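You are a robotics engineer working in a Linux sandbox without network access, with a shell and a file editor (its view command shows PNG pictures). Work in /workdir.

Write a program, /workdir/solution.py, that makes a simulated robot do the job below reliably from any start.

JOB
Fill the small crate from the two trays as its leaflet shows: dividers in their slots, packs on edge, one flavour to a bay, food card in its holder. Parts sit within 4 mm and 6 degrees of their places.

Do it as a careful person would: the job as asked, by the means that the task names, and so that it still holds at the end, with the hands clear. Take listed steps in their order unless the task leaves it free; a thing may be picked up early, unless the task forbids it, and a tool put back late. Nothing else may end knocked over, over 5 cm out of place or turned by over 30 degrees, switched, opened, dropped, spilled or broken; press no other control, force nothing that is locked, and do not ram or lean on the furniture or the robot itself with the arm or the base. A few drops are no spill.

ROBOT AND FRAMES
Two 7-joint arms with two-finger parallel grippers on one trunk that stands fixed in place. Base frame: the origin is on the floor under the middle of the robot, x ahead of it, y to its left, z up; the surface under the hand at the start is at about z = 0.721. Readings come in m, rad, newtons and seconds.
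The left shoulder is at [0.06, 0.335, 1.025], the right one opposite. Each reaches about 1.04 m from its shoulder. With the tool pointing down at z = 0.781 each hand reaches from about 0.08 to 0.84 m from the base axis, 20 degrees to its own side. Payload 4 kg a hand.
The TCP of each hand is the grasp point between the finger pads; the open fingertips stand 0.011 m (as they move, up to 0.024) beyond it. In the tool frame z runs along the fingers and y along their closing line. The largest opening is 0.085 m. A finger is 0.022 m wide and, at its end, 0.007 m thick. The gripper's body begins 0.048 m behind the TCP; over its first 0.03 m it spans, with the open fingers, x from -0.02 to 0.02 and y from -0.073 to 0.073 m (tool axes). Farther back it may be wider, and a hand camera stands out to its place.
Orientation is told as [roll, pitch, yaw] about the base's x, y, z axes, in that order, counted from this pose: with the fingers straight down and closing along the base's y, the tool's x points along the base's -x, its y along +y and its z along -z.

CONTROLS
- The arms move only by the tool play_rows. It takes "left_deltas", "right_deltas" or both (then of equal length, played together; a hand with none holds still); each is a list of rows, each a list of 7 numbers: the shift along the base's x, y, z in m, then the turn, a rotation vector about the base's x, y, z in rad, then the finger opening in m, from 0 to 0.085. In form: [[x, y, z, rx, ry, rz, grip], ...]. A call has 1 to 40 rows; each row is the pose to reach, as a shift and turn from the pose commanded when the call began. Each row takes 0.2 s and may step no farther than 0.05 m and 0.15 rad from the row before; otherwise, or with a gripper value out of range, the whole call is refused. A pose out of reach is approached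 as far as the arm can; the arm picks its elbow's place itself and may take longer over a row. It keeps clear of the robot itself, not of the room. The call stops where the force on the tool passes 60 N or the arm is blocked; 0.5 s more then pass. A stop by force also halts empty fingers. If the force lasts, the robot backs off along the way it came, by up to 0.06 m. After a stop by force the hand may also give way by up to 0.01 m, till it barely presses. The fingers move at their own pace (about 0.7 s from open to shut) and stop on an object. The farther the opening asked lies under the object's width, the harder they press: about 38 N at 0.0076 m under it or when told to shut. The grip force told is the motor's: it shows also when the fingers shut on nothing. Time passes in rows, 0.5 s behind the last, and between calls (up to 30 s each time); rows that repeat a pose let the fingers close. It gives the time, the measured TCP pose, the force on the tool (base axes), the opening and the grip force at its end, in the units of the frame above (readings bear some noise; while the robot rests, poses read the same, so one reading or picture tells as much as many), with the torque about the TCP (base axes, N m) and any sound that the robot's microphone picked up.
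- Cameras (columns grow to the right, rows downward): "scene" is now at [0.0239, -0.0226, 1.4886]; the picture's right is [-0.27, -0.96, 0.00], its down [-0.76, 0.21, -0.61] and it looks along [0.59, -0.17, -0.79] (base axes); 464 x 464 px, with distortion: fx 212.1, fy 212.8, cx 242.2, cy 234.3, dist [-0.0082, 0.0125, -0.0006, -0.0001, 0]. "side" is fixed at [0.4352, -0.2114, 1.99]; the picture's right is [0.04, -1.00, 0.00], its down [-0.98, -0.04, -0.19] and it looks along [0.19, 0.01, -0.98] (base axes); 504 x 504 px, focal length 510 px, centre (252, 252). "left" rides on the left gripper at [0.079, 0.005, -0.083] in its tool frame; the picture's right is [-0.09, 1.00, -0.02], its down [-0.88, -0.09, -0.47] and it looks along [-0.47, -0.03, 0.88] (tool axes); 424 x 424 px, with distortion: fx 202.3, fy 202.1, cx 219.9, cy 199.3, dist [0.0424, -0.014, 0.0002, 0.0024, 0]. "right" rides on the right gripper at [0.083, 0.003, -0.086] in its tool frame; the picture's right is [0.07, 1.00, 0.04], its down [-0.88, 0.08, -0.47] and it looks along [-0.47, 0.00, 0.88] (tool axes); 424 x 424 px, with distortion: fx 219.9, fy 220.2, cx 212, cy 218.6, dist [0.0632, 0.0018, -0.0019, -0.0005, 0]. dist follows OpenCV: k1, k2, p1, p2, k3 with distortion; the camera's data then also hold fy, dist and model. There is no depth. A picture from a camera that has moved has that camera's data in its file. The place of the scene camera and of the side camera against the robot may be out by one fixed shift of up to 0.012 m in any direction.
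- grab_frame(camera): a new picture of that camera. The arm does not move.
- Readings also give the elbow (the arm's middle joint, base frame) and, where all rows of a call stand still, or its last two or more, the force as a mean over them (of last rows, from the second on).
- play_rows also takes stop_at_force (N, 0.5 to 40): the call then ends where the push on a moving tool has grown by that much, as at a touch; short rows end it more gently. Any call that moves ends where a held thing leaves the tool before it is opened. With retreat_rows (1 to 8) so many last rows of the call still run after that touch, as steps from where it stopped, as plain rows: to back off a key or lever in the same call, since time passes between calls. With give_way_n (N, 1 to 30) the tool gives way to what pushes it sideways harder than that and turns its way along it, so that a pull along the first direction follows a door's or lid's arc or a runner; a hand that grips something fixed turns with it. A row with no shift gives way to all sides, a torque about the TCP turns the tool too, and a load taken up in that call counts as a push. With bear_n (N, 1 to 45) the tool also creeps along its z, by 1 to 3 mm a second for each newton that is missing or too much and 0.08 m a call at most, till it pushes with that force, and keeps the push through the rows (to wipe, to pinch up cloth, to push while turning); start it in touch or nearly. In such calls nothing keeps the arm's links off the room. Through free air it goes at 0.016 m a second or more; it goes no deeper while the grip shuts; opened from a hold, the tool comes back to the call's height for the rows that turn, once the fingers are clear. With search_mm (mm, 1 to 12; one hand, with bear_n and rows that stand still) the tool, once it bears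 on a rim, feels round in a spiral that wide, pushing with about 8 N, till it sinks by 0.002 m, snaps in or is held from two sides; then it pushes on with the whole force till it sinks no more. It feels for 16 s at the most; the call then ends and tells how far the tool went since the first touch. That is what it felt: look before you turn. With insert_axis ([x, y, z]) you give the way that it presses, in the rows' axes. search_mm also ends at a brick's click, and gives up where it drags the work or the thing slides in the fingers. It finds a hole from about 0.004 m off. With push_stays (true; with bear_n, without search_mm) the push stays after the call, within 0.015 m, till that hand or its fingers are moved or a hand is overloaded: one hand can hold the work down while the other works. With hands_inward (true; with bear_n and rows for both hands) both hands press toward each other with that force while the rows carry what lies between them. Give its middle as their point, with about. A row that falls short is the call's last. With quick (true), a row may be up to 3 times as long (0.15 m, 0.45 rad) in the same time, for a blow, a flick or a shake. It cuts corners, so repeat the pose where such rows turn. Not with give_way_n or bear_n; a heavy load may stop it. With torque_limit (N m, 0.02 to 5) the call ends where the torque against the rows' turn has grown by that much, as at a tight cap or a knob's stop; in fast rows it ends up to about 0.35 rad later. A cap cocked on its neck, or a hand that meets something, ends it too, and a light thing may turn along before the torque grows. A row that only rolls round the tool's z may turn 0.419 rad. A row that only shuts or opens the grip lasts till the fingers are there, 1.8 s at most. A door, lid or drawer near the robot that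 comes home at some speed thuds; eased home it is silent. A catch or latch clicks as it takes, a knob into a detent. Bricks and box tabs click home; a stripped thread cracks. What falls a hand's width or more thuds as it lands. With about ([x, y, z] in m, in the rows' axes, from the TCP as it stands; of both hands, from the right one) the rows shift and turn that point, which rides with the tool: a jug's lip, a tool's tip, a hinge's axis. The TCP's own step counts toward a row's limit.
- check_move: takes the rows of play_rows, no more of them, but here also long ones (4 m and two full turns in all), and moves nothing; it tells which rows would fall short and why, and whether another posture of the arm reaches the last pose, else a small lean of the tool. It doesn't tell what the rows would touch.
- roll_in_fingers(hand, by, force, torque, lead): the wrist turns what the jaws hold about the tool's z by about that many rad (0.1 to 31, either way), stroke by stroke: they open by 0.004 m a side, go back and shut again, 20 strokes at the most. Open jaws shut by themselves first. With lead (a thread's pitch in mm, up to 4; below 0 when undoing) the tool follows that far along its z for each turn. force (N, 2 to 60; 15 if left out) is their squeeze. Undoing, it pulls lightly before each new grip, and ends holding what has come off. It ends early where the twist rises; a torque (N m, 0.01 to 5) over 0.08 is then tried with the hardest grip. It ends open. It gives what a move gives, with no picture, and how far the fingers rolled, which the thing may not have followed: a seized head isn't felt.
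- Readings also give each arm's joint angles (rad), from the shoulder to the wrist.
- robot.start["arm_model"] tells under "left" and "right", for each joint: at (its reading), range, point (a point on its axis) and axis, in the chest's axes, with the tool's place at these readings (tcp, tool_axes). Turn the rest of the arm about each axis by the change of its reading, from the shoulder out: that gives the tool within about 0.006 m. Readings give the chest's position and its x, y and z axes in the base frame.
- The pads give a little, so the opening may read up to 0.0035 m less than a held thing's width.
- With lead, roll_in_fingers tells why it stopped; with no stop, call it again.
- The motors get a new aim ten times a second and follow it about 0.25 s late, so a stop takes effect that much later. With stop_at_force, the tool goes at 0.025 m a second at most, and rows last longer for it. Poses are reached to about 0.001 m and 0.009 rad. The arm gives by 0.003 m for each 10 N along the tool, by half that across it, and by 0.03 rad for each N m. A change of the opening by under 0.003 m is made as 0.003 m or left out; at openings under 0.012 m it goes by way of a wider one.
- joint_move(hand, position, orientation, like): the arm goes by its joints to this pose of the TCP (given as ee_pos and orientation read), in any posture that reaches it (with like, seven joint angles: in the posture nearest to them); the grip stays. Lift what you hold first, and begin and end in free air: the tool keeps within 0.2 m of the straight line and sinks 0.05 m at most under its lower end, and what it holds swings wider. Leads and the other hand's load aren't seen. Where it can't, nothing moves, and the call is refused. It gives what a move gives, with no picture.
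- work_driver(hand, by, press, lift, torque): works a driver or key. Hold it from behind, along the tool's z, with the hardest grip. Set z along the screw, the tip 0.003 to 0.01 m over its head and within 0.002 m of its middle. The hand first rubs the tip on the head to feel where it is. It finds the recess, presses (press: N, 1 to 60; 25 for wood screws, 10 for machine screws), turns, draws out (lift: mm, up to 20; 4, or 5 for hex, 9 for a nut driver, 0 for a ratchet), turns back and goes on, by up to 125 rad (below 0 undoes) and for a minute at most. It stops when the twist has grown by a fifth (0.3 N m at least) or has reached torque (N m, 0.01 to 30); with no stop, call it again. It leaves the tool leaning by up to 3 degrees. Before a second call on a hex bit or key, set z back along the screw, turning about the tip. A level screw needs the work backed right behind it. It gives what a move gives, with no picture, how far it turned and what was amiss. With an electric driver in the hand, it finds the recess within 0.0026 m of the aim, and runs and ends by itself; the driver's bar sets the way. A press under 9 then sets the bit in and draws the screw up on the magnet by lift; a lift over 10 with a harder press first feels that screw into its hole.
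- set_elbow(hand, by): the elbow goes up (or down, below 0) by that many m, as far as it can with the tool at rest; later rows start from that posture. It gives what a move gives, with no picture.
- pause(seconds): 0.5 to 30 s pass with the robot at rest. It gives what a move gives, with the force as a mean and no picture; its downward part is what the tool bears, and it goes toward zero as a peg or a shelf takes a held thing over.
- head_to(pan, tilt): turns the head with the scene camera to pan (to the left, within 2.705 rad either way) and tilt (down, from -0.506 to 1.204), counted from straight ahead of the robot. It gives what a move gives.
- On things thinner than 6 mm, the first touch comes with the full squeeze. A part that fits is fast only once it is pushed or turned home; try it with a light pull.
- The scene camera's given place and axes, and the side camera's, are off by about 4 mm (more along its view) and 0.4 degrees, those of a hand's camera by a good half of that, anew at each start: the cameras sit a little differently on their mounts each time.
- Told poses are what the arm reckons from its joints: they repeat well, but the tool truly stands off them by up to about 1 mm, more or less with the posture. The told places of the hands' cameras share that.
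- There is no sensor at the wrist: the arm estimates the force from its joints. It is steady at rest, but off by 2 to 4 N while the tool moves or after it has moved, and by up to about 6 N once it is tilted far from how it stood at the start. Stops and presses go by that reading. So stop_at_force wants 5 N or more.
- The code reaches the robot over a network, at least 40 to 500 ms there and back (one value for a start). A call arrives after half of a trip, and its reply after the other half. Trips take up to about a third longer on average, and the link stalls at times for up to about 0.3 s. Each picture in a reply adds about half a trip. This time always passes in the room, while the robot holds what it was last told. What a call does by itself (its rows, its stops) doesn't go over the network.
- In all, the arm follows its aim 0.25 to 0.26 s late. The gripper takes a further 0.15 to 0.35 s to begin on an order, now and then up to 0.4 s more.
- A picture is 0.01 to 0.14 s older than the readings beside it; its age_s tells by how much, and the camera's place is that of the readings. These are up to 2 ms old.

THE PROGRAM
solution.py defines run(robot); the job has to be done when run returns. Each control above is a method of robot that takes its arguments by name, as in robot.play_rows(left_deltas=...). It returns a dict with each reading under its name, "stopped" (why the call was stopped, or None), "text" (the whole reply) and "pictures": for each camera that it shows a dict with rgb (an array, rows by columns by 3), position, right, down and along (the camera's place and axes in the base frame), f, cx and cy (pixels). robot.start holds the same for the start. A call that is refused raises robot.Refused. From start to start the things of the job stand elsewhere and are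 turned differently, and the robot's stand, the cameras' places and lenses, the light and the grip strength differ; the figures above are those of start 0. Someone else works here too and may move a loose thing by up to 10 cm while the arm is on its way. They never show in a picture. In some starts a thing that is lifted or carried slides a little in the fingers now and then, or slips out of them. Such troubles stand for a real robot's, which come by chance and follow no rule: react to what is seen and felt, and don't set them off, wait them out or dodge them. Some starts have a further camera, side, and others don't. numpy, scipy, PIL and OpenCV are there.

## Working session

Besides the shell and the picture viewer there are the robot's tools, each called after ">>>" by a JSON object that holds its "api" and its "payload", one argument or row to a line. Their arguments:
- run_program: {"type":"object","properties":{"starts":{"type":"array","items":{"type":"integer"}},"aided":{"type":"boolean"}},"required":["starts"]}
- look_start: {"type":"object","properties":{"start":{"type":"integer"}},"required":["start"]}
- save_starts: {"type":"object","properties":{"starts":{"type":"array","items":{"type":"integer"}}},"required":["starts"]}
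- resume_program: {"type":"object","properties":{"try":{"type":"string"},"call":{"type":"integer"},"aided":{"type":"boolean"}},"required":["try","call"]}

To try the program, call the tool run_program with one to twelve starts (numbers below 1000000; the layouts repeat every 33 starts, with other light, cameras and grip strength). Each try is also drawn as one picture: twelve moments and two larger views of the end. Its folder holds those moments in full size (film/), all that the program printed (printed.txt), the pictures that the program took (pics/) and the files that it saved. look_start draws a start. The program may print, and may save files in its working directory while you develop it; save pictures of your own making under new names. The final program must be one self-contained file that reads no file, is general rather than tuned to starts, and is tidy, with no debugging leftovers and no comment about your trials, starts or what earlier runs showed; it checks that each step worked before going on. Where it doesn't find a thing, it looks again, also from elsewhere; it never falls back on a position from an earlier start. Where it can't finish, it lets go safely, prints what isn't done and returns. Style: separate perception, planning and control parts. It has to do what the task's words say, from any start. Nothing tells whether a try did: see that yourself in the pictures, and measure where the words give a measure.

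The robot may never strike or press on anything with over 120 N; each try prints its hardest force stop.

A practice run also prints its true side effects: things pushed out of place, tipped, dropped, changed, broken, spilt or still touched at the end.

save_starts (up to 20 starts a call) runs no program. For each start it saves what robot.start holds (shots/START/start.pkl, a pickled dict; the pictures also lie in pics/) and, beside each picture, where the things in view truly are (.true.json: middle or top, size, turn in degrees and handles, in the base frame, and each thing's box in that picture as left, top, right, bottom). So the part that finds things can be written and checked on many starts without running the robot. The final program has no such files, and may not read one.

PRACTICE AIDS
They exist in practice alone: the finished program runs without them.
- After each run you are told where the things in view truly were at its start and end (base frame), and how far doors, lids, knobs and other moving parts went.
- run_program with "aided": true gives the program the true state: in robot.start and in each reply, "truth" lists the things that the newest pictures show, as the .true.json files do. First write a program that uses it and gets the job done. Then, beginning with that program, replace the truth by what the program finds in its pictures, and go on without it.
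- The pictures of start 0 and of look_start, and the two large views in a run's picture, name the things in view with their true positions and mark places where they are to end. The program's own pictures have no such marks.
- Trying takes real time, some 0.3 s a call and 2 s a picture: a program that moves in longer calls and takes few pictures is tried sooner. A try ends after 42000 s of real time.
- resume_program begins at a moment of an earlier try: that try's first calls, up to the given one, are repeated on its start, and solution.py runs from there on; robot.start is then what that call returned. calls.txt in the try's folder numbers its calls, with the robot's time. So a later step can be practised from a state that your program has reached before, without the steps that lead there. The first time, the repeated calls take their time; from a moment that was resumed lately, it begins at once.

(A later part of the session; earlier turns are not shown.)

>>> {"api": "run_program", "payload": {
  "starts": [0,1,6,8,13,14,19,21,23,26],
  "aided": true
}}

```text
start 0: the program ran to its end; ended at 798 s after 364 calls; force stops 0; side effects: order card is still touched; picture: runs/012_start0/film.png
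truly, at the start (base frame, m): small blue crate middle [0.759, -0.24, 0.771], turned -101.0 degrees; card divider middle [0.626, -0.105, 0.758], turned -101.0 degrees; card divider middle [0.585, -0.317, 0.758], turned 79.0 degrees; card divider middle [0.597, -0.099, 0.758], turned -101.0 degrees; card divider middle [0.556, -0.311, 0.758], turned 79.0 degrees; food card middle [0.545, -0.179, 0.762], turned 78.0 degrees; vanilla tray pack middle [0.638, 0.179, 0.769], turned -107.0 degrees; strawberry tray pack middle [0.676, 0.168, 0.769], turned -107.0 degrees; pandan tray pack middle [0.715, 0.156, 0.769], turned -107.0 degrees; chocolate tray pack middle [0.753, 0.144, 0.769], turned -107.0 degrees; strawberry tray pack middle [0.791, 0.132, 0.769], turned -107.0 degrees; orange tray pack middle [0.829, 0.121, 0.769], turned -107.0 degrees; vanilla tray pack middle [0.726, -0.583, 0.769], turned -102.0 degrees; pandan tray pack middle [0.686, -0.575, 0.769], turned -102.0 degrees; chocolate tray pack middle [0.868, 0.11, 0.769], turned 73.0 degrees; pandan tray pack middle [0.53, -0.542, 0.769], turned 79.0 degrees
truly, at the end (base frame, m): small blue crate middle [0.759, -0.24, 0.771], turned -101.0 degrees; card divider middle [0.742, -0.356, 0.756], turned 169.0 degrees; card divider middle [0.771, -0.203, 0.756], turned -11.0 degrees; card divider middle [0.756, -0.28, 0.756], turned 169.0 degrees; card divider middle [0.787, -0.126, 0.756], turned -11.0 degrees; food card middle [0.671, -0.126, 0.871], turned 78.0 degrees; vanilla tray pack middle [0.76, -0.265, 0.769], turned 169.0 degrees; strawberry tray pack middle [0.794, -0.088, 0.769], turned 169.0 degrees; pandan tray pack middle [0.774, -0.189, 0.769], turned 169.0 degrees; chocolate tray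 pack middle [0.755, -0.294, 0.769], turned 169.0 degrees; strawberry tray pack middle [0.789, -0.112, 0.769], turned 169.0 degrees; orange tray pack middle [0.736, -0.395, 0.769], turned -11.0 degrees; vanilla tray pack middle [0.764, -0.242, 0.769], turned -11.0 degrees; pandan tray pack middle [0.779, -0.165, 0.769], turned 169.0 degrees; chocolate tray pack middle [0.75, -0.319, 0.769], turned 169.0 degrees; pandan tray pack middle [0.784, -0.142, 0.769], turned -11.0 degrees
~~~~~~^^^^^^^
  File "solution.py", line 1239, in fill_crate
    fill(bench, place)
    ~~~~^^^^^^^^^^^^^^
  File "solution.py", line 1228, in fill
    raise RuntimeError("stuck")
RuntimeError: stuck

start 1: the program ran to its end; ended at 760 s after 341 calls; force stops 0; side effects: order card is still touched; picture: runs/012_start1/film.png
truly, at the start (base frame, m): small blue crate middle [0.688, 0.147, 0.767], turned -77.0 degrees; card divider middle [0.488, 0.229, 0.754], turned -75.0 degrees; card divider middle [0.543, 0.02, 0.754], turned 105.0 degrees; card divider middle [0.46, 0.221, 0.754], turned -75.0 degrees; card divider middle [0.515, 0.012, 0.754], turned 105.0 degrees; food card middle [0.46, 0.109, 0.758], turned 105.0 degrees; vanilla tray pack middle [0.396, 0.478, 0.765], turned -84.0 degrees; strawberry tray pack middle [0.435, 0.482, 0.765], turned -84.0 degrees; pandan tray pack middle [0.475, 0.486, 0.765], turned -84.0 degrees; chocolate tray pack middle [0.515, 0.49, 0.765], turned -84.0 degrees; strawberry tray pack middle [0.555, 0.494, 0.765], turned -84.0 degrees; orange tray pack middle [0.595, 0.498, 0.765], turned -84.0 degrees; vanilla tray pack middle [0.784, -0.187, 0.765], turned 101.0 degrees; pandan tray pack middle [0.705, -0.204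, 0.765], turned 101.0 degrees; chocolate tray pack middle [0.634, 0.502, 0.765], turned -83.0 degrees; pandan tray pack middle [0.674, 0.505, 0.765], turned 97.0 degrees
truly, at the end (base frame, m): small blue crate middle [0.689, 0.147, 0.767], turned -77.0 degrees; card divider middle [0.686, 0.185, 0.752], turned -167.0 degrees; card divider middle [0.72, 0.034, 0.752], turned -167.0 degrees; card divider middle [0.668, 0.262, 0.752], turned -167.0 degrees; card divider middle [0.704, 0.11, 0.752], turned -167.0 degrees; food card middle [0.58, 0.123, 0.804], turned -77.0 degrees; vanilla tray pack middle [0.689, 0.171, 0.765], turned -167.0 degrees; strawberry tray pack middle [0.654, 0.323, 0.765], turned -167.0 degrees; pandan tray pack middle [0.672, 0.248, 0.765], turned -167.0 degrees; chocolate tray pack middle [0.707, 0.096, 0.765], turned -167.0 degrees; strawberry tray pack middle [0.659, 0.3, 0.765], turned -167.0 degrees; orange tray pack middle [0.734, -0.029, 0.765], turned -167.0 degrees; vanilla tray pack middle [0.7, 0.123, 0.765], turned 14.0 degrees; pandan tray pack middle [0.68, 0.199, 0.765], turned 14.0 degrees; chocolate tray pack middle [0.71, 0.071, 0.765], turned -167.0 degrees; pandan tray pack middle [0.676, 0.225, 0.765], turned 13.0 degrees
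the pack slipped out while lifting
the pack slipped out while lifting
~~~~~~^^^^^^^
  File "solution.py", line 1239, in fill_crate
    fill(bench, place)
    ~~~~^^^^^^^^^^^^^^
  File "solution.py", line 1228, in fill
    raise RuntimeError("stuck")
RuntimeError: stuck

start 6: the program ran to its end; ended at 804 s after 362 calls; force stops 0; side effects: order card is still touched; picture: runs/012_start6/film.png
truly, at the start (base frame, m): small blue crate middle [0.746, 0.112, 0.773], turned -82.0 degrees; card divider middle [0.555, 0.194, 0.76], turned -80.0 degrees; card divider middle [0.592, -0.019, 0.76], turned 100.0 degrees; card divider middle [0.527, 0.189, 0.76], turned -80.0 degrees; card divider middle [0.563, -0.024, 0.76], turned 100.0 degrees; food card middle [0.516, 0.078, 0.764], turned 100.0 degrees; vanilla tray pack middle [0.473, 0.42, 0.771], turned -80.0 degrees; strawberry tray pack middle [0.513, 0.427, 0.771], turned -80.0 degrees; pandan tray pack middle [0.552, 0.434, 0.771], turned -80.0 degrees; chocolate tray pack middle [0.592, 0.44, 0.771], turned -80.0 degrees; strawberry tray pack middle [0.631, 0.447, 0.771], turned -80.0 degrees; orange tray pack middle [0.67, 0.454, 0.771], turned -80.0 degrees; vanilla tray pack middle [0.749, 0.467, 0.771], turned -80.0 degrees; pandan tray pack middle [0.71, 0.46, 0.771], turned -80.0 degrees; chocolate tray pack middle [0.572, -0.252, 0.771], turned 98.0 degrees; pandan tray pack middle [0.651, -0.241, 0.771], turned -82.0 degrees
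truly, at the end (base frame, m): small blue crate middle [0.746, 0.112, 0.773], turned -82.0 degrees; card divider middle [0.745, 0.152, 0.758], turned -172.0 degrees; card divider middle [0.768, -0.003, 0.758], turned 8.0 degrees; card divider middle [0.733, 0.229, 0.758], turned -171.0 degrees; card divider middle [0.756, 0.074, 0.758], turned -172.0 degrees; food card middle [0.625, 0.19, 0.872], turned -83.0 degrees; vanilla tray pack middle [0.747, 0.136, 0.771], turned -172.0 degrees; strawberry tray pack middle [0.724, 0.29, 0.771], turned -172.0 degrees; pandan tray pack middle [0.736, 0.214, 0.771], turned -172.0 degrees; chocolate tray pack middle [0.759, 0.059, 0.771], turned -172.0 degrees; strawberry tray pack middle [0.728, 0.266, 0.771], turned -171.0 degrees; orange tray pack middle [0.774, -0.042, 0.771], turned -172.0 degrees; vanilla tray pack middle [0.75, 0.111, 0.771], turned -172.0 degrees; pandan tray pack middle [0.739, 0.189, 0.771], turned -172.0 degrees; chocolate tray pack middle [0.763, 0.035, 0.771], turned 8.0 degrees; pandan tray pack middle [0.743, 0.166, 0.771], turned 8.0 degrees
the pack slipped out while lifting
the food card slipped out while lifting
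~~~~~~^^^^^^^
  File "solution.py", line 1239, in fill_crate
    fill(bench, place)
    ~~~~^^^^^^^^^^^^^^
  File "solution.py", line 1228, in fill
    raise RuntimeError("stuck")
RuntimeError: stuck

start 8: the program ran to its end; ended at 271 s after 120 calls; force stops 0; side effects: order strawberry is still touched; picture: runs/012_start8/film.png
truly, at the start (base frame, m): small blue crate middle [0.716, -0.121, 0.766], turned -91.0 degrees; card divider middle [0.544, 0.001, 0.753], turned -91.0 degrees; card divider middle [0.539, -0.215, 0.753], turned 89.0 degrees; card divider middle [0.515, 0.001, 0.753], turned -91.0 degrees; card divider middle [0.51, -0.215, 0.753], turned 89.0 degrees; food card middle [0.492, -0.105, 0.757], turned 89.0 degrees; vanilla tray pack middle [0.513, 0.253, 0.764], turned -84.0 degrees; strawberry tray pack middle [0.553, 0.257, 0.764], turned -84.0 degrees; pandan tray pack middle [0.593, 0.261, 0.764], turned -84.0 degrees; chocolate tray pack middle [0.633, 0.264, 0.764], turned -84.0 degrees; strawberry tray pack middle [0.672, 0.268, 0.764], turned -84.0 degrees; orange tray pack middle [0.712, 0.272, 0.764], turned -84.0 degrees; vanilla tray pack middle [0.792, 0.281, 0.764], turned -84.0 degrees; pandan tray pack middle [0.752, 0.275, 0.764], turned -84.0 degrees; chocolate tray pack middle [0.495, -0.472, 0.764], turned 93.0 degrees; pandan tray pack middle [0.655, -0.464, 0.764], turned -87.0 degrees
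truly, at the end (base frame, m): small blue crate middle [0.716, -0.121, 0.766], turned -91.0 degrees; card divider middle [0.718, -0.238, 0.751], turned 179.0 degrees; card divider middle [0.722, -0.081, 0.751], turned -1.0 degrees; card divider middle [0.72, -0.16, 0.751], turned 179.0 degrees; card divider middle [0.723, -0.004, 0.751], turned -1.0 degrees; food card middle [0.49, -0.105, 0.757], turned 89.0 degrees; vanilla tray pack middle [0.513, 0.253, 0.764], turned -84.0 degrees; strawberry tray pack middle [0.724, 0.061, 0.874], turned 179.0 degrees; pandan tray pack middle [0.593, 0.261, 0.764], turned -84.0 degrees; chocolate tray pack middle [0.633, 0.264, 0.764], turned -84.0 degrees; strawberry tray pack middle [0.672, 0.268, 0.764], turned -84.0 degrees; orange tray pack middle [0.712, 0.272, 0.764], turned -84.0 degrees; vanilla tray pack middle [0.792, 0.281, 0.764], turned -84.0 degrees; pandan tray pack middle [0.752, 0.275, 0.764], turned -84.0 degrees; chocolate tray pack middle [0.495, -0.472, 0.764], turned 93.0 degrees; pandan tray pack middle [0.655, -0.464, 0.764], turned -87.0 degrees
~~~~~~^^^^^^^
  File "solution.py", line 1239, in fill_crate
    fill(bench, place)
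    ~~~~^^^^^^^^^^^^^^
  File "solution.py", line 1228, in fill
    raise RuntimeError("stuck")
RuntimeError: stuck

start 13: the program ran to its end; ended at 782 s after 314 calls; force stops 0; side effects: order orange is still touched; picture: runs/012_start13/film.png
truly, at the start (base frame, m): small blue crate middle [0.745, -0.075, 0.765], turned -93.0 degrees; card divider middle [0.594, 0.042, 0.752], turned -93.0 degrees; card divider middle [0.582, -0.173, 0.752], turned 87.0 degrees; card divider middle [0.565, 0.044, 0.752], turned -93.0 degrees; card divider middle [0.553, -0.172, 0.752], turned 87.0 degrees; food card middle [0.541, -0.059, 0.756], turned 85.0 degrees; vanilla tray pack middle [0.567, 0.333, 0.763], turned -100.0 degrees; strawberry tray pack middle [0.607, 0.326, 0.763], turned -100.0 degrees; pandan tray pack middle [0.646, 0.32, 0.763], turned -100.0 degrees; chocolate tray pack middle [0.686, 0.313, 0.763], turned -100.0 degrees; strawberry tray pack middle [0.725, 0.306, 0.763], turned -100.0 degrees; orange tray pack middle [0.765, 0.3, 0.763], turned -100.0 degrees; vanilla tray pack middle [0.598, -0.405, 0.763], turned 87.0 degrees; pandan tray pack middle [0.638, -0.407, 0.763], turned 87.0 degrees; chocolate tray pack middle [0.518, -0.402, 0.763], turned 88.0 degrees; pandan tray pack middle [0.718, -0.41, 0.763], turned -92.0 degrees
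truly, at the end (base frame, m): small blue crate middle [0.745, -0.075, 0.765], turned -93.0 degrees; card divider middle [0.742, -0.192, 0.75], turned 177.0 degrees; card divider middle [0.747, -0.115, 0.75], turned -3.0 degrees; card divider middle [0.756, 0.041, 0.75], turned 177.0 degrees; card divider middle [0.751, -0.037, 0.75], turned -3.0 degrees; food card middle [0.54, -0.059, 0.756], turned 85.0 degrees; vanilla tray pack middle [0.748, -0.1, 0.763], turned 177.0 degrees; strawberry tray pack middle [0.76, 0.104, 0.763], turned 176.0 degrees; pandan tray pack middle [0.755, 0.026, 0.763], turned 177.0 degrees; chocolate tray pack middle [0.742, -0.177, 0.763], turned 176.0 degrees; strawberry tray pack middle [0.758, 0.079, 0.763], turned 176.0 degrees; orange tray pack middle [0.741, -0.232, 0.763], turned 177.0 degrees; vanilla tray pack middle [0.75, -0.052, 0.763], turned -3.0 degrees; pandan tray pack middle [0.753, 0.003, 0.763], turned -3.0 degrees; chocolate tray pack middle [0.746, -0.13, 0.763], turned -4.0 degrees; pandan tray pack middle [0.752, -0.022, 0.763], turned 177.0 degrees
~~~~~~^^^^^^^
  File "solution.py", line 1239, in fill_crate
    fill(bench, place)
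    ~~~~^^^^^^^^^^^^^^
  File "solution.py", line 1228, in fill
    raise RuntimeError("stuck")
RuntimeError: stuck

start 14: the program ran to its end; ended at 806 s after 345 calls; force stops 0; side effects: order card is still touched; picture: runs/012_start14/film.png
truly, at the start (base frame, m): small blue crate middle [0.736, 0.001, 0.771], turned -80.0 degrees; card divider middle [0.554, 0.09, 0.758], turned -84.0 degrees; card divider middle [0.577, -0.124, 0.758], turned 96.0 degrees; card divider middle [0.525, 0.087, 0.758], turned -84.0 degrees; card divider middle [0.549, -0.127, 0.758], turned 96.0 degrees; food card middle [0.508, -0.023, 0.762], turned 96.0 degrees; vanilla tray pack middle [0.467, 0.402, 0.769], turned -86.0 degrees; strawberry tray pack middle [0.506, 0.405, 0.769], turned -86.0 degrees; pandan tray pack middle [0.546, 0.408, 0.769], turned -86.0 degrees; chocolate tray pack middle [0.586, 0.411, 0.769], turned -86.0 degrees; strawberry tray pack middle [0.626, 0.414, 0.769], turned -86.0 degrees; orange tray pack middle [0.666, 0.417, 0.769], turned -86.0 degrees; vanilla tray pack middle [0.615, -0.354, 0.769], turned -81.0 degrees; pandan tray pack middle [0.694, -0.342, 0.769], turned -81.0 degrees; chocolate tray pack middle [0.773, -0.33, 0.769], turned 99.0 degrees; pandan tray pack middle [0.654, -0.348, 0.769], turned 99.0 degrees
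truly, at the end (base frame, m): small blue crate middle [0.736, 0.002, 0.771], turned -80.0 degrees; card divider middle [0.733, 0.041, 0.756], turned -171.0 degrees; card divider middle [0.76, -0.112, 0.756], turned 9.0 degrees; card divider middle [0.72, 0.118, 0.756], turned -171.0 degrees; card divider middle [0.747, -0.035, 0.756], turned 9.0 degrees; food card middle [0.611, 0.074, 0.87], turned 97.0 degrees; vanilla tray pack middle [0.735, 0.027, 0.769], turned -171.0 degrees; strawberry tray pack middle [0.71, 0.181, 0.769], turned -171.0 degrees; pandan tray pack middle [0.722, 0.103, 0.769], turned -171.0 degrees; chocolate tray pack middle [0.748, -0.049, 0.769], turned -171.0 degrees; strawberry tray pack middle [0.715, 0.157, 0.769], turned -171.0 degrees; orange tray pack middle [0.761, -0.126, 0.769], turned -171.0 degrees; vanilla tray pack middle [0.745, -0.02, 0.769], turned -171.0 degrees; pandan tray pack middle [0.733, 0.057, 0.769], turned -172.0 degrees; chocolate tray pack middle [0.754, -0.074, 0.769], turned -171.0 degrees; pandan tray pack middle [0.726, 0.08, 0.769], turned 9.0 degrees
~~~~~~^^^^^^^
  File "solution.py", line 1239, in fill_crate
    fill(bench, place)
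    ~~~~^^^^^^^^^^^^^^
  File "solution.py", line 1228, in fill
    raise RuntimeError("stuck")
RuntimeError: stuck

start 19: the program ran to its end; ended at 806 s after 376 calls; force stops 0; side effects: none; picture: runs/012_start19/film.png
truly, at the start (base frame, m): small blue crate middle [0.766, -0.211, 0.762], turned -99.0 degrees; card divider middle [0.628, -0.08, 0.749], turned -99.0 degrees; card divider middle [0.594, -0.293, 0.749], turned 81.0 degrees; card divider middle [0.6, -0.075, 0.749], turned -99.0 degrees; card divider middle [0.566, -0.288, 0.749], turned 81.0 degrees; food card middle [0.564, -0.169, 0.753], turned 83.0 degrees; vanilla tray pack middle [0.624, 0.171, 0.76], turned -99.0 degrees; strawberry tray pack middle [0.664, 0.164, 0.76], turned -99.0 degrees; pandan tray pack middle [0.703, 0.158, 0.76], turned -99.0 degrees; chocolate tray pack middle [0.743, 0.151, 0.76], turned -99.0 degrees; strawberry tray pack middle [0.782, 0.145, 0.76], turned -99.0 degrees; orange tray pack middle [0.822, 0.138, 0.76], turned -99.0 degrees; vanilla tray pack middle [0.861, 0.131, 0.76], turned 81.0 degrees; pandan tray pack middle [0.9, 0.125, 0.76], turned 81.0 degrees; chocolate tray pack middle [0.543, -0.529, 0.76], turned 83.0 degrees; pandan tray pack middle [0.742, -0.552, 0.76], turned 83.0 degrees
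truly, at the end (base frame, m): small blue crate middle [0.766, -0.211, 0.762], turned -99.0 degrees; card divider middle [0.752, -0.327, 0.747], turned 171.0 degrees; card divider middle [0.777, -0.174, 0.747], turned -9.0 degrees; card divider middle [0.765, -0.25, 0.747], turned 171.0 degrees; card divider middle [0.789, -0.096, 0.747], turned -9.0 degrees; food card middle [0.655, -0.193, 0.799], turned 81.0 degrees; vanilla tray pack middle [0.77, -0.212, 0.76], turned 171.0 degrees; strawberry tray pack middle [0.796, -0.058, 0.76], turned 171.0 degrees; pandan tray pack middle [0.783, -0.135, 0.76], turned 171.0 degrees; chocolate tray pack middle [0.753, -0.313, 0.76], turned 171.0 degrees; strawberry tray pack middle [0.792, -0.082, 0.76], turned 171.0 degrees; orange tray pack middle [0.746, -0.366, 0.76], turned -9.0 degrees; vanilla tray pack middle [0.767, -0.236, 0.76], turned 171.0 degrees; pandan tray pack middle [0.778, -0.159, 0.76], turned -9.0 degrees; chocolate tray pack middle [0.762, -0.265, 0.76], turned -9.0 degrees; pandan tray pack middle [0.785, -0.111, 0.76], turned 171.0 degrees
the pack slipped out while lifting

start 21: the program ran to its end; ended at 898 s after 384 calls; force stops 0; side effects: order card is still touched; picture: runs/012_start21/film.png
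truly, at the start (base frame, m): small blue crate middle [0.756, -0.208, 0.76], turned -100.0 degrees; card divider middle [0.62, -0.075, 0.747], turned -100.0 degrees; card divider middle [0.583, -0.288, 0.747], turned 80.0 degrees; card divider middle [0.592, -0.07, 0.747], turned -100.0 degrees; card divider middle [0.555, -0.283, 0.747], turned 80.0 degrees; food card middle [0.537, -0.164, 0.751], turned 80.0 degrees; vanilla tray pack middle [0.635, 0.249, 0.758], turned -108.0 degrees; strawberry tray pack middle [0.673, 0.237, 0.758], turned -108.0 degrees; pandan tray pack middle [0.711, 0.225, 0.758], turned -108.0 degrees; chocolate tray pack middle [0.749, 0.212, 0.758], turned -108.0 degrees; strawberry tray pack middle [0.788, 0.2, 0.758], turned -108.0 degrees; orange tray pack middle [0.826, 0.188, 0.758], turned -108.0 degrees; vanilla tray pack middle [0.512, -0.502, 0.758], turned -101.0 degrees; pandan tray pack middle [0.902, 0.162, 0.758], turned 72.0 degrees; chocolate tray pack middle [0.629, -0.528, 0.758], turned -103.0 degrees; pandan tray pack middle [0.59, -0.52, 0.758], turned -103.0 degrees
truly, at the end (base frame, m): small blue crate middle [0.756, -0.208, 0.76], turned -100.0 degrees; card divider middle [0.74, -0.324, 0.745], turned 170.0 degrees; card divider middle [0.767, -0.17, 0.745], turned -10.0 degrees; card divider middle [0.754, -0.247, 0.745], turned 170.0 degrees; card divider middle [0.78, -0.093, 0.745], turned -10.0 degrees; food card middle [0.661, -0.097, 0.859], turned 77.0 degrees; vanilla tray pack middle [0.755, -0.233, 0.758], turned 170.0 degrees; strawberry tray pack middle [0.787, -0.056, 0.758], turned 170.0 degrees; pandan tray pack middle [0.774, -0.133, 0.758], turned 170.0 degrees; chocolate tray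 pack middle [0.743, -0.311, 0.758], turned 170.0 degrees; strawberry tray pack middle [0.782, -0.081, 0.758], turned 171.0 degrees; orange tray pack middle [0.733, -0.362, 0.758], turned -10.0 degrees; vanilla tray pack middle [0.763, -0.185, 0.758], turned 170.0 degrees; pandan tray pack middle [0.769, -0.157, 0.758], turned -10.0 degrees; chocolate tray pack middle [0.75, -0.262, 0.758], turned 170.0 degrees; pandan tray pack middle [0.776, -0.108, 0.758], turned 170.0 degrees
~~~~~~^^^^^^^
  File "solution.py", line 1239, in fill_crate
    fill(bench, place)
    ~~~~^^^^^^^^^^^^^^
  File "solution.py", line 1228, in fill
    raise RuntimeError("stuck")
RuntimeError: stuck

start 23: the program ran to its end; ended at 746 s after 341 calls; force stops 0; side effects: none; picture: runs/012_start23/film.png
truly, at the start (base frame, m): small blue crate middle [0.741, -0.221, 0.778], turned -97.0 degrees; card divider middle [0.587, -0.065, 0.765], turned -99.0 degrees; card divider middle [0.552, -0.278, 0.765], turned 81.0 degrees; card divider middle [0.558, -0.061, 0.765], turned -99.0 degrees; card divider middle [0.523, -0.274, 0.765], turned 81.0 degrees; food card middle [0.512, -0.163, 0.769], turned 81.0 degrees; vanilla tray pack middle [0.587, 0.191, 0.776], turned -104.0 degrees; strawberry tray pack middle [0.626, 0.181, 0.776], turned -104.0 degrees; pandan tray pack middle [0.665, 0.172, 0.776], turned -104.0 degrees; chocolate tray pack middle [0.704, 0.163, 0.776], turned -104.0 degrees; strawberry tray pack middle [0.742, 0.153, 0.776], turned -104.0 degrees; orange tray pack middle [0.781, 0.144, 0.776], turned -104.0 degrees; vanilla tray pack middle [0.859, 0.125, 0.776], turned 76.0 degrees; pandan tray pack middle [0.82, 0.134, 0.776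], turned 76.0 degrees; chocolate tray pack middle [0.588, -0.531, 0.776], turned -106.0 degrees; pandan tray pack middle [0.473, -0.498, 0.776], turned 74.0 degrees
truly, at the end (base frame, m): small blue crate middle [0.741, -0.221, 0.778], turned -97.0 degrees; card divider middle [0.732, -0.338, 0.763], turned 173.0 degrees; card divider middle [0.75, -0.182, 0.763], turned -7.0 degrees; card divider middle [0.741, -0.26, 0.763], turned 173.0 degrees; card divider middle [0.76, -0.105, 0.763], turned -7.0 degrees; food card middle [0.63, -0.207, 0.815], turned 83.0 degrees; vanilla tray pack middle [0.745, -0.221, 0.776], turned 172.0 degrees; strawberry tray pack middle [0.766, -0.066, 0.776], turned 173.0 degrees; pandan tray pack middle [0.755, -0.143, 0.776], turned 173.0 degrees; chocolate tray pack middle [0.734, -0.322, 0.776], turned 172.0 degrees; strawberry tray pack middle [0.761, -0.089, 0.776], turned -7.0 degrees; orange tray pack middle [0.722, -0.399, 0.776], turned 172.0 degrees; vanilla tray pack middle [0.743, -0.246, 0.776], turned 173.0 degrees; pandan tray pack middle [0.752, -0.167, 0.776], turned -8.0 degrees; chocolate tray pack middle [0.737, -0.3, 0.776], turned 172.0 degrees; pandan tray pack middle [0.758, -0.119, 0.776], turned -7.0 degrees

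start 26: the program ran to its end; ended at 385 s after 163 calls; force stops 0; side effects: order strawberry is still touched; picture: runs/012_start26/film.png
truly, at the start (base frame, m): small blue crate middle [0.724, 0.162, 0.778], turned -80.0 degrees; card divider middle [0.54, 0.246, 0.765], turned 100.0 degrees; card divider middle [0.577, 0.033, 0.765], turned 100.0 degrees; card divider middle [0.512, 0.241, 0.765], turned 100.0 degrees; card divider middle [0.529, 0.031, 0.765], turned 100.0 degrees; food card middle [0.495, 0.125, 0.769], turned 100.0 degrees; vanilla tray pack middle [0.458, 0.487, 0.776], turned -81.0 degrees; strawberry tray pack middle [0.498, 0.494, 0.776], turned -81.0 degrees; pandan tray pack middle [0.537, 0.5, 0.776], turned -81.0 degrees; chocolate tray pack middle [0.577, 0.506, 0.776], turned -81.0 degrees; strawberry tray pack middle [0.616, 0.512, 0.776], turned -81.0 degrees; orange tray pack middle [0.656, 0.519, 0.776], turned -81.0 degrees; vanilla tray pack middle [0.735, 0.531, 0.776], turned -81.0 degrees; pandan tray pack middle [0.695, 0.525, 0.776], turned -81.0 degrees; chocolate tray pack middle [0.729, -0.179, 0.776], turned 104.0 degrees; pandan tray pack middle [0.652, -0.199, 0.776], turned -74.0 degrees
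truly, at the end (base frame, m): small blue crate middle [0.724, 0.162, 0.778], turned -80.0 degrees; card divider middle [0.722, 0.201, 0.763], turned 10.0 degrees; card divider middle [0.75, 0.048, 0.763], turned 10.0 degrees; card divider middle [0.707, 0.277, 0.763], turned 11.0 degrees; card divider middle [0.735, 0.124, 0.763], turned -169.0 degrees; food card middle [0.495, 0.124, 0.769], turned 100.0 degrees; vanilla tray pack middle [0.458, 0.487, 0.776], turned -81.0 degrees; strawberry tray pack middle [0.694, 0.34, 0.776], turned -169.0 degrees; pandan tray pack middle [0.537, 0.5, 0.776], turned -81.0 degrees; chocolate tray pack middle [0.577, 0.506, 0.776], turned -81.0 degrees; strawberry tray pack middle [0.7, 0.316, 0.776], turned -169.0 degrees; orange tray pack middle [0.656, 0.519, 0.776], turned -81.0 degrees; vanilla tray pack middle [0.735, 0.531, 0.776], turned -81.0 degrees; pandan tray pack middle [0.695, 0.525, 0.776], turned -81.0 degrees; chocolate tray pack middle [0.729, -0.179, 0.776], turned 104.0 degrees; pandan tray pack middle [0.652, -0.199, 0.776], turned -74.0 degrees
the divider slipped out while lifting
the pack slipped out while lifting
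~~~~~~^^^^^^^
  File "solution.py", line 1239, in fill_crate
    fill(bench, place)
    ~~~~^^^^^^^^^^^^^^
  File "solution.py", line 1228, in fill
    raise RuntimeError("stuck")
RuntimeError: stuck
```

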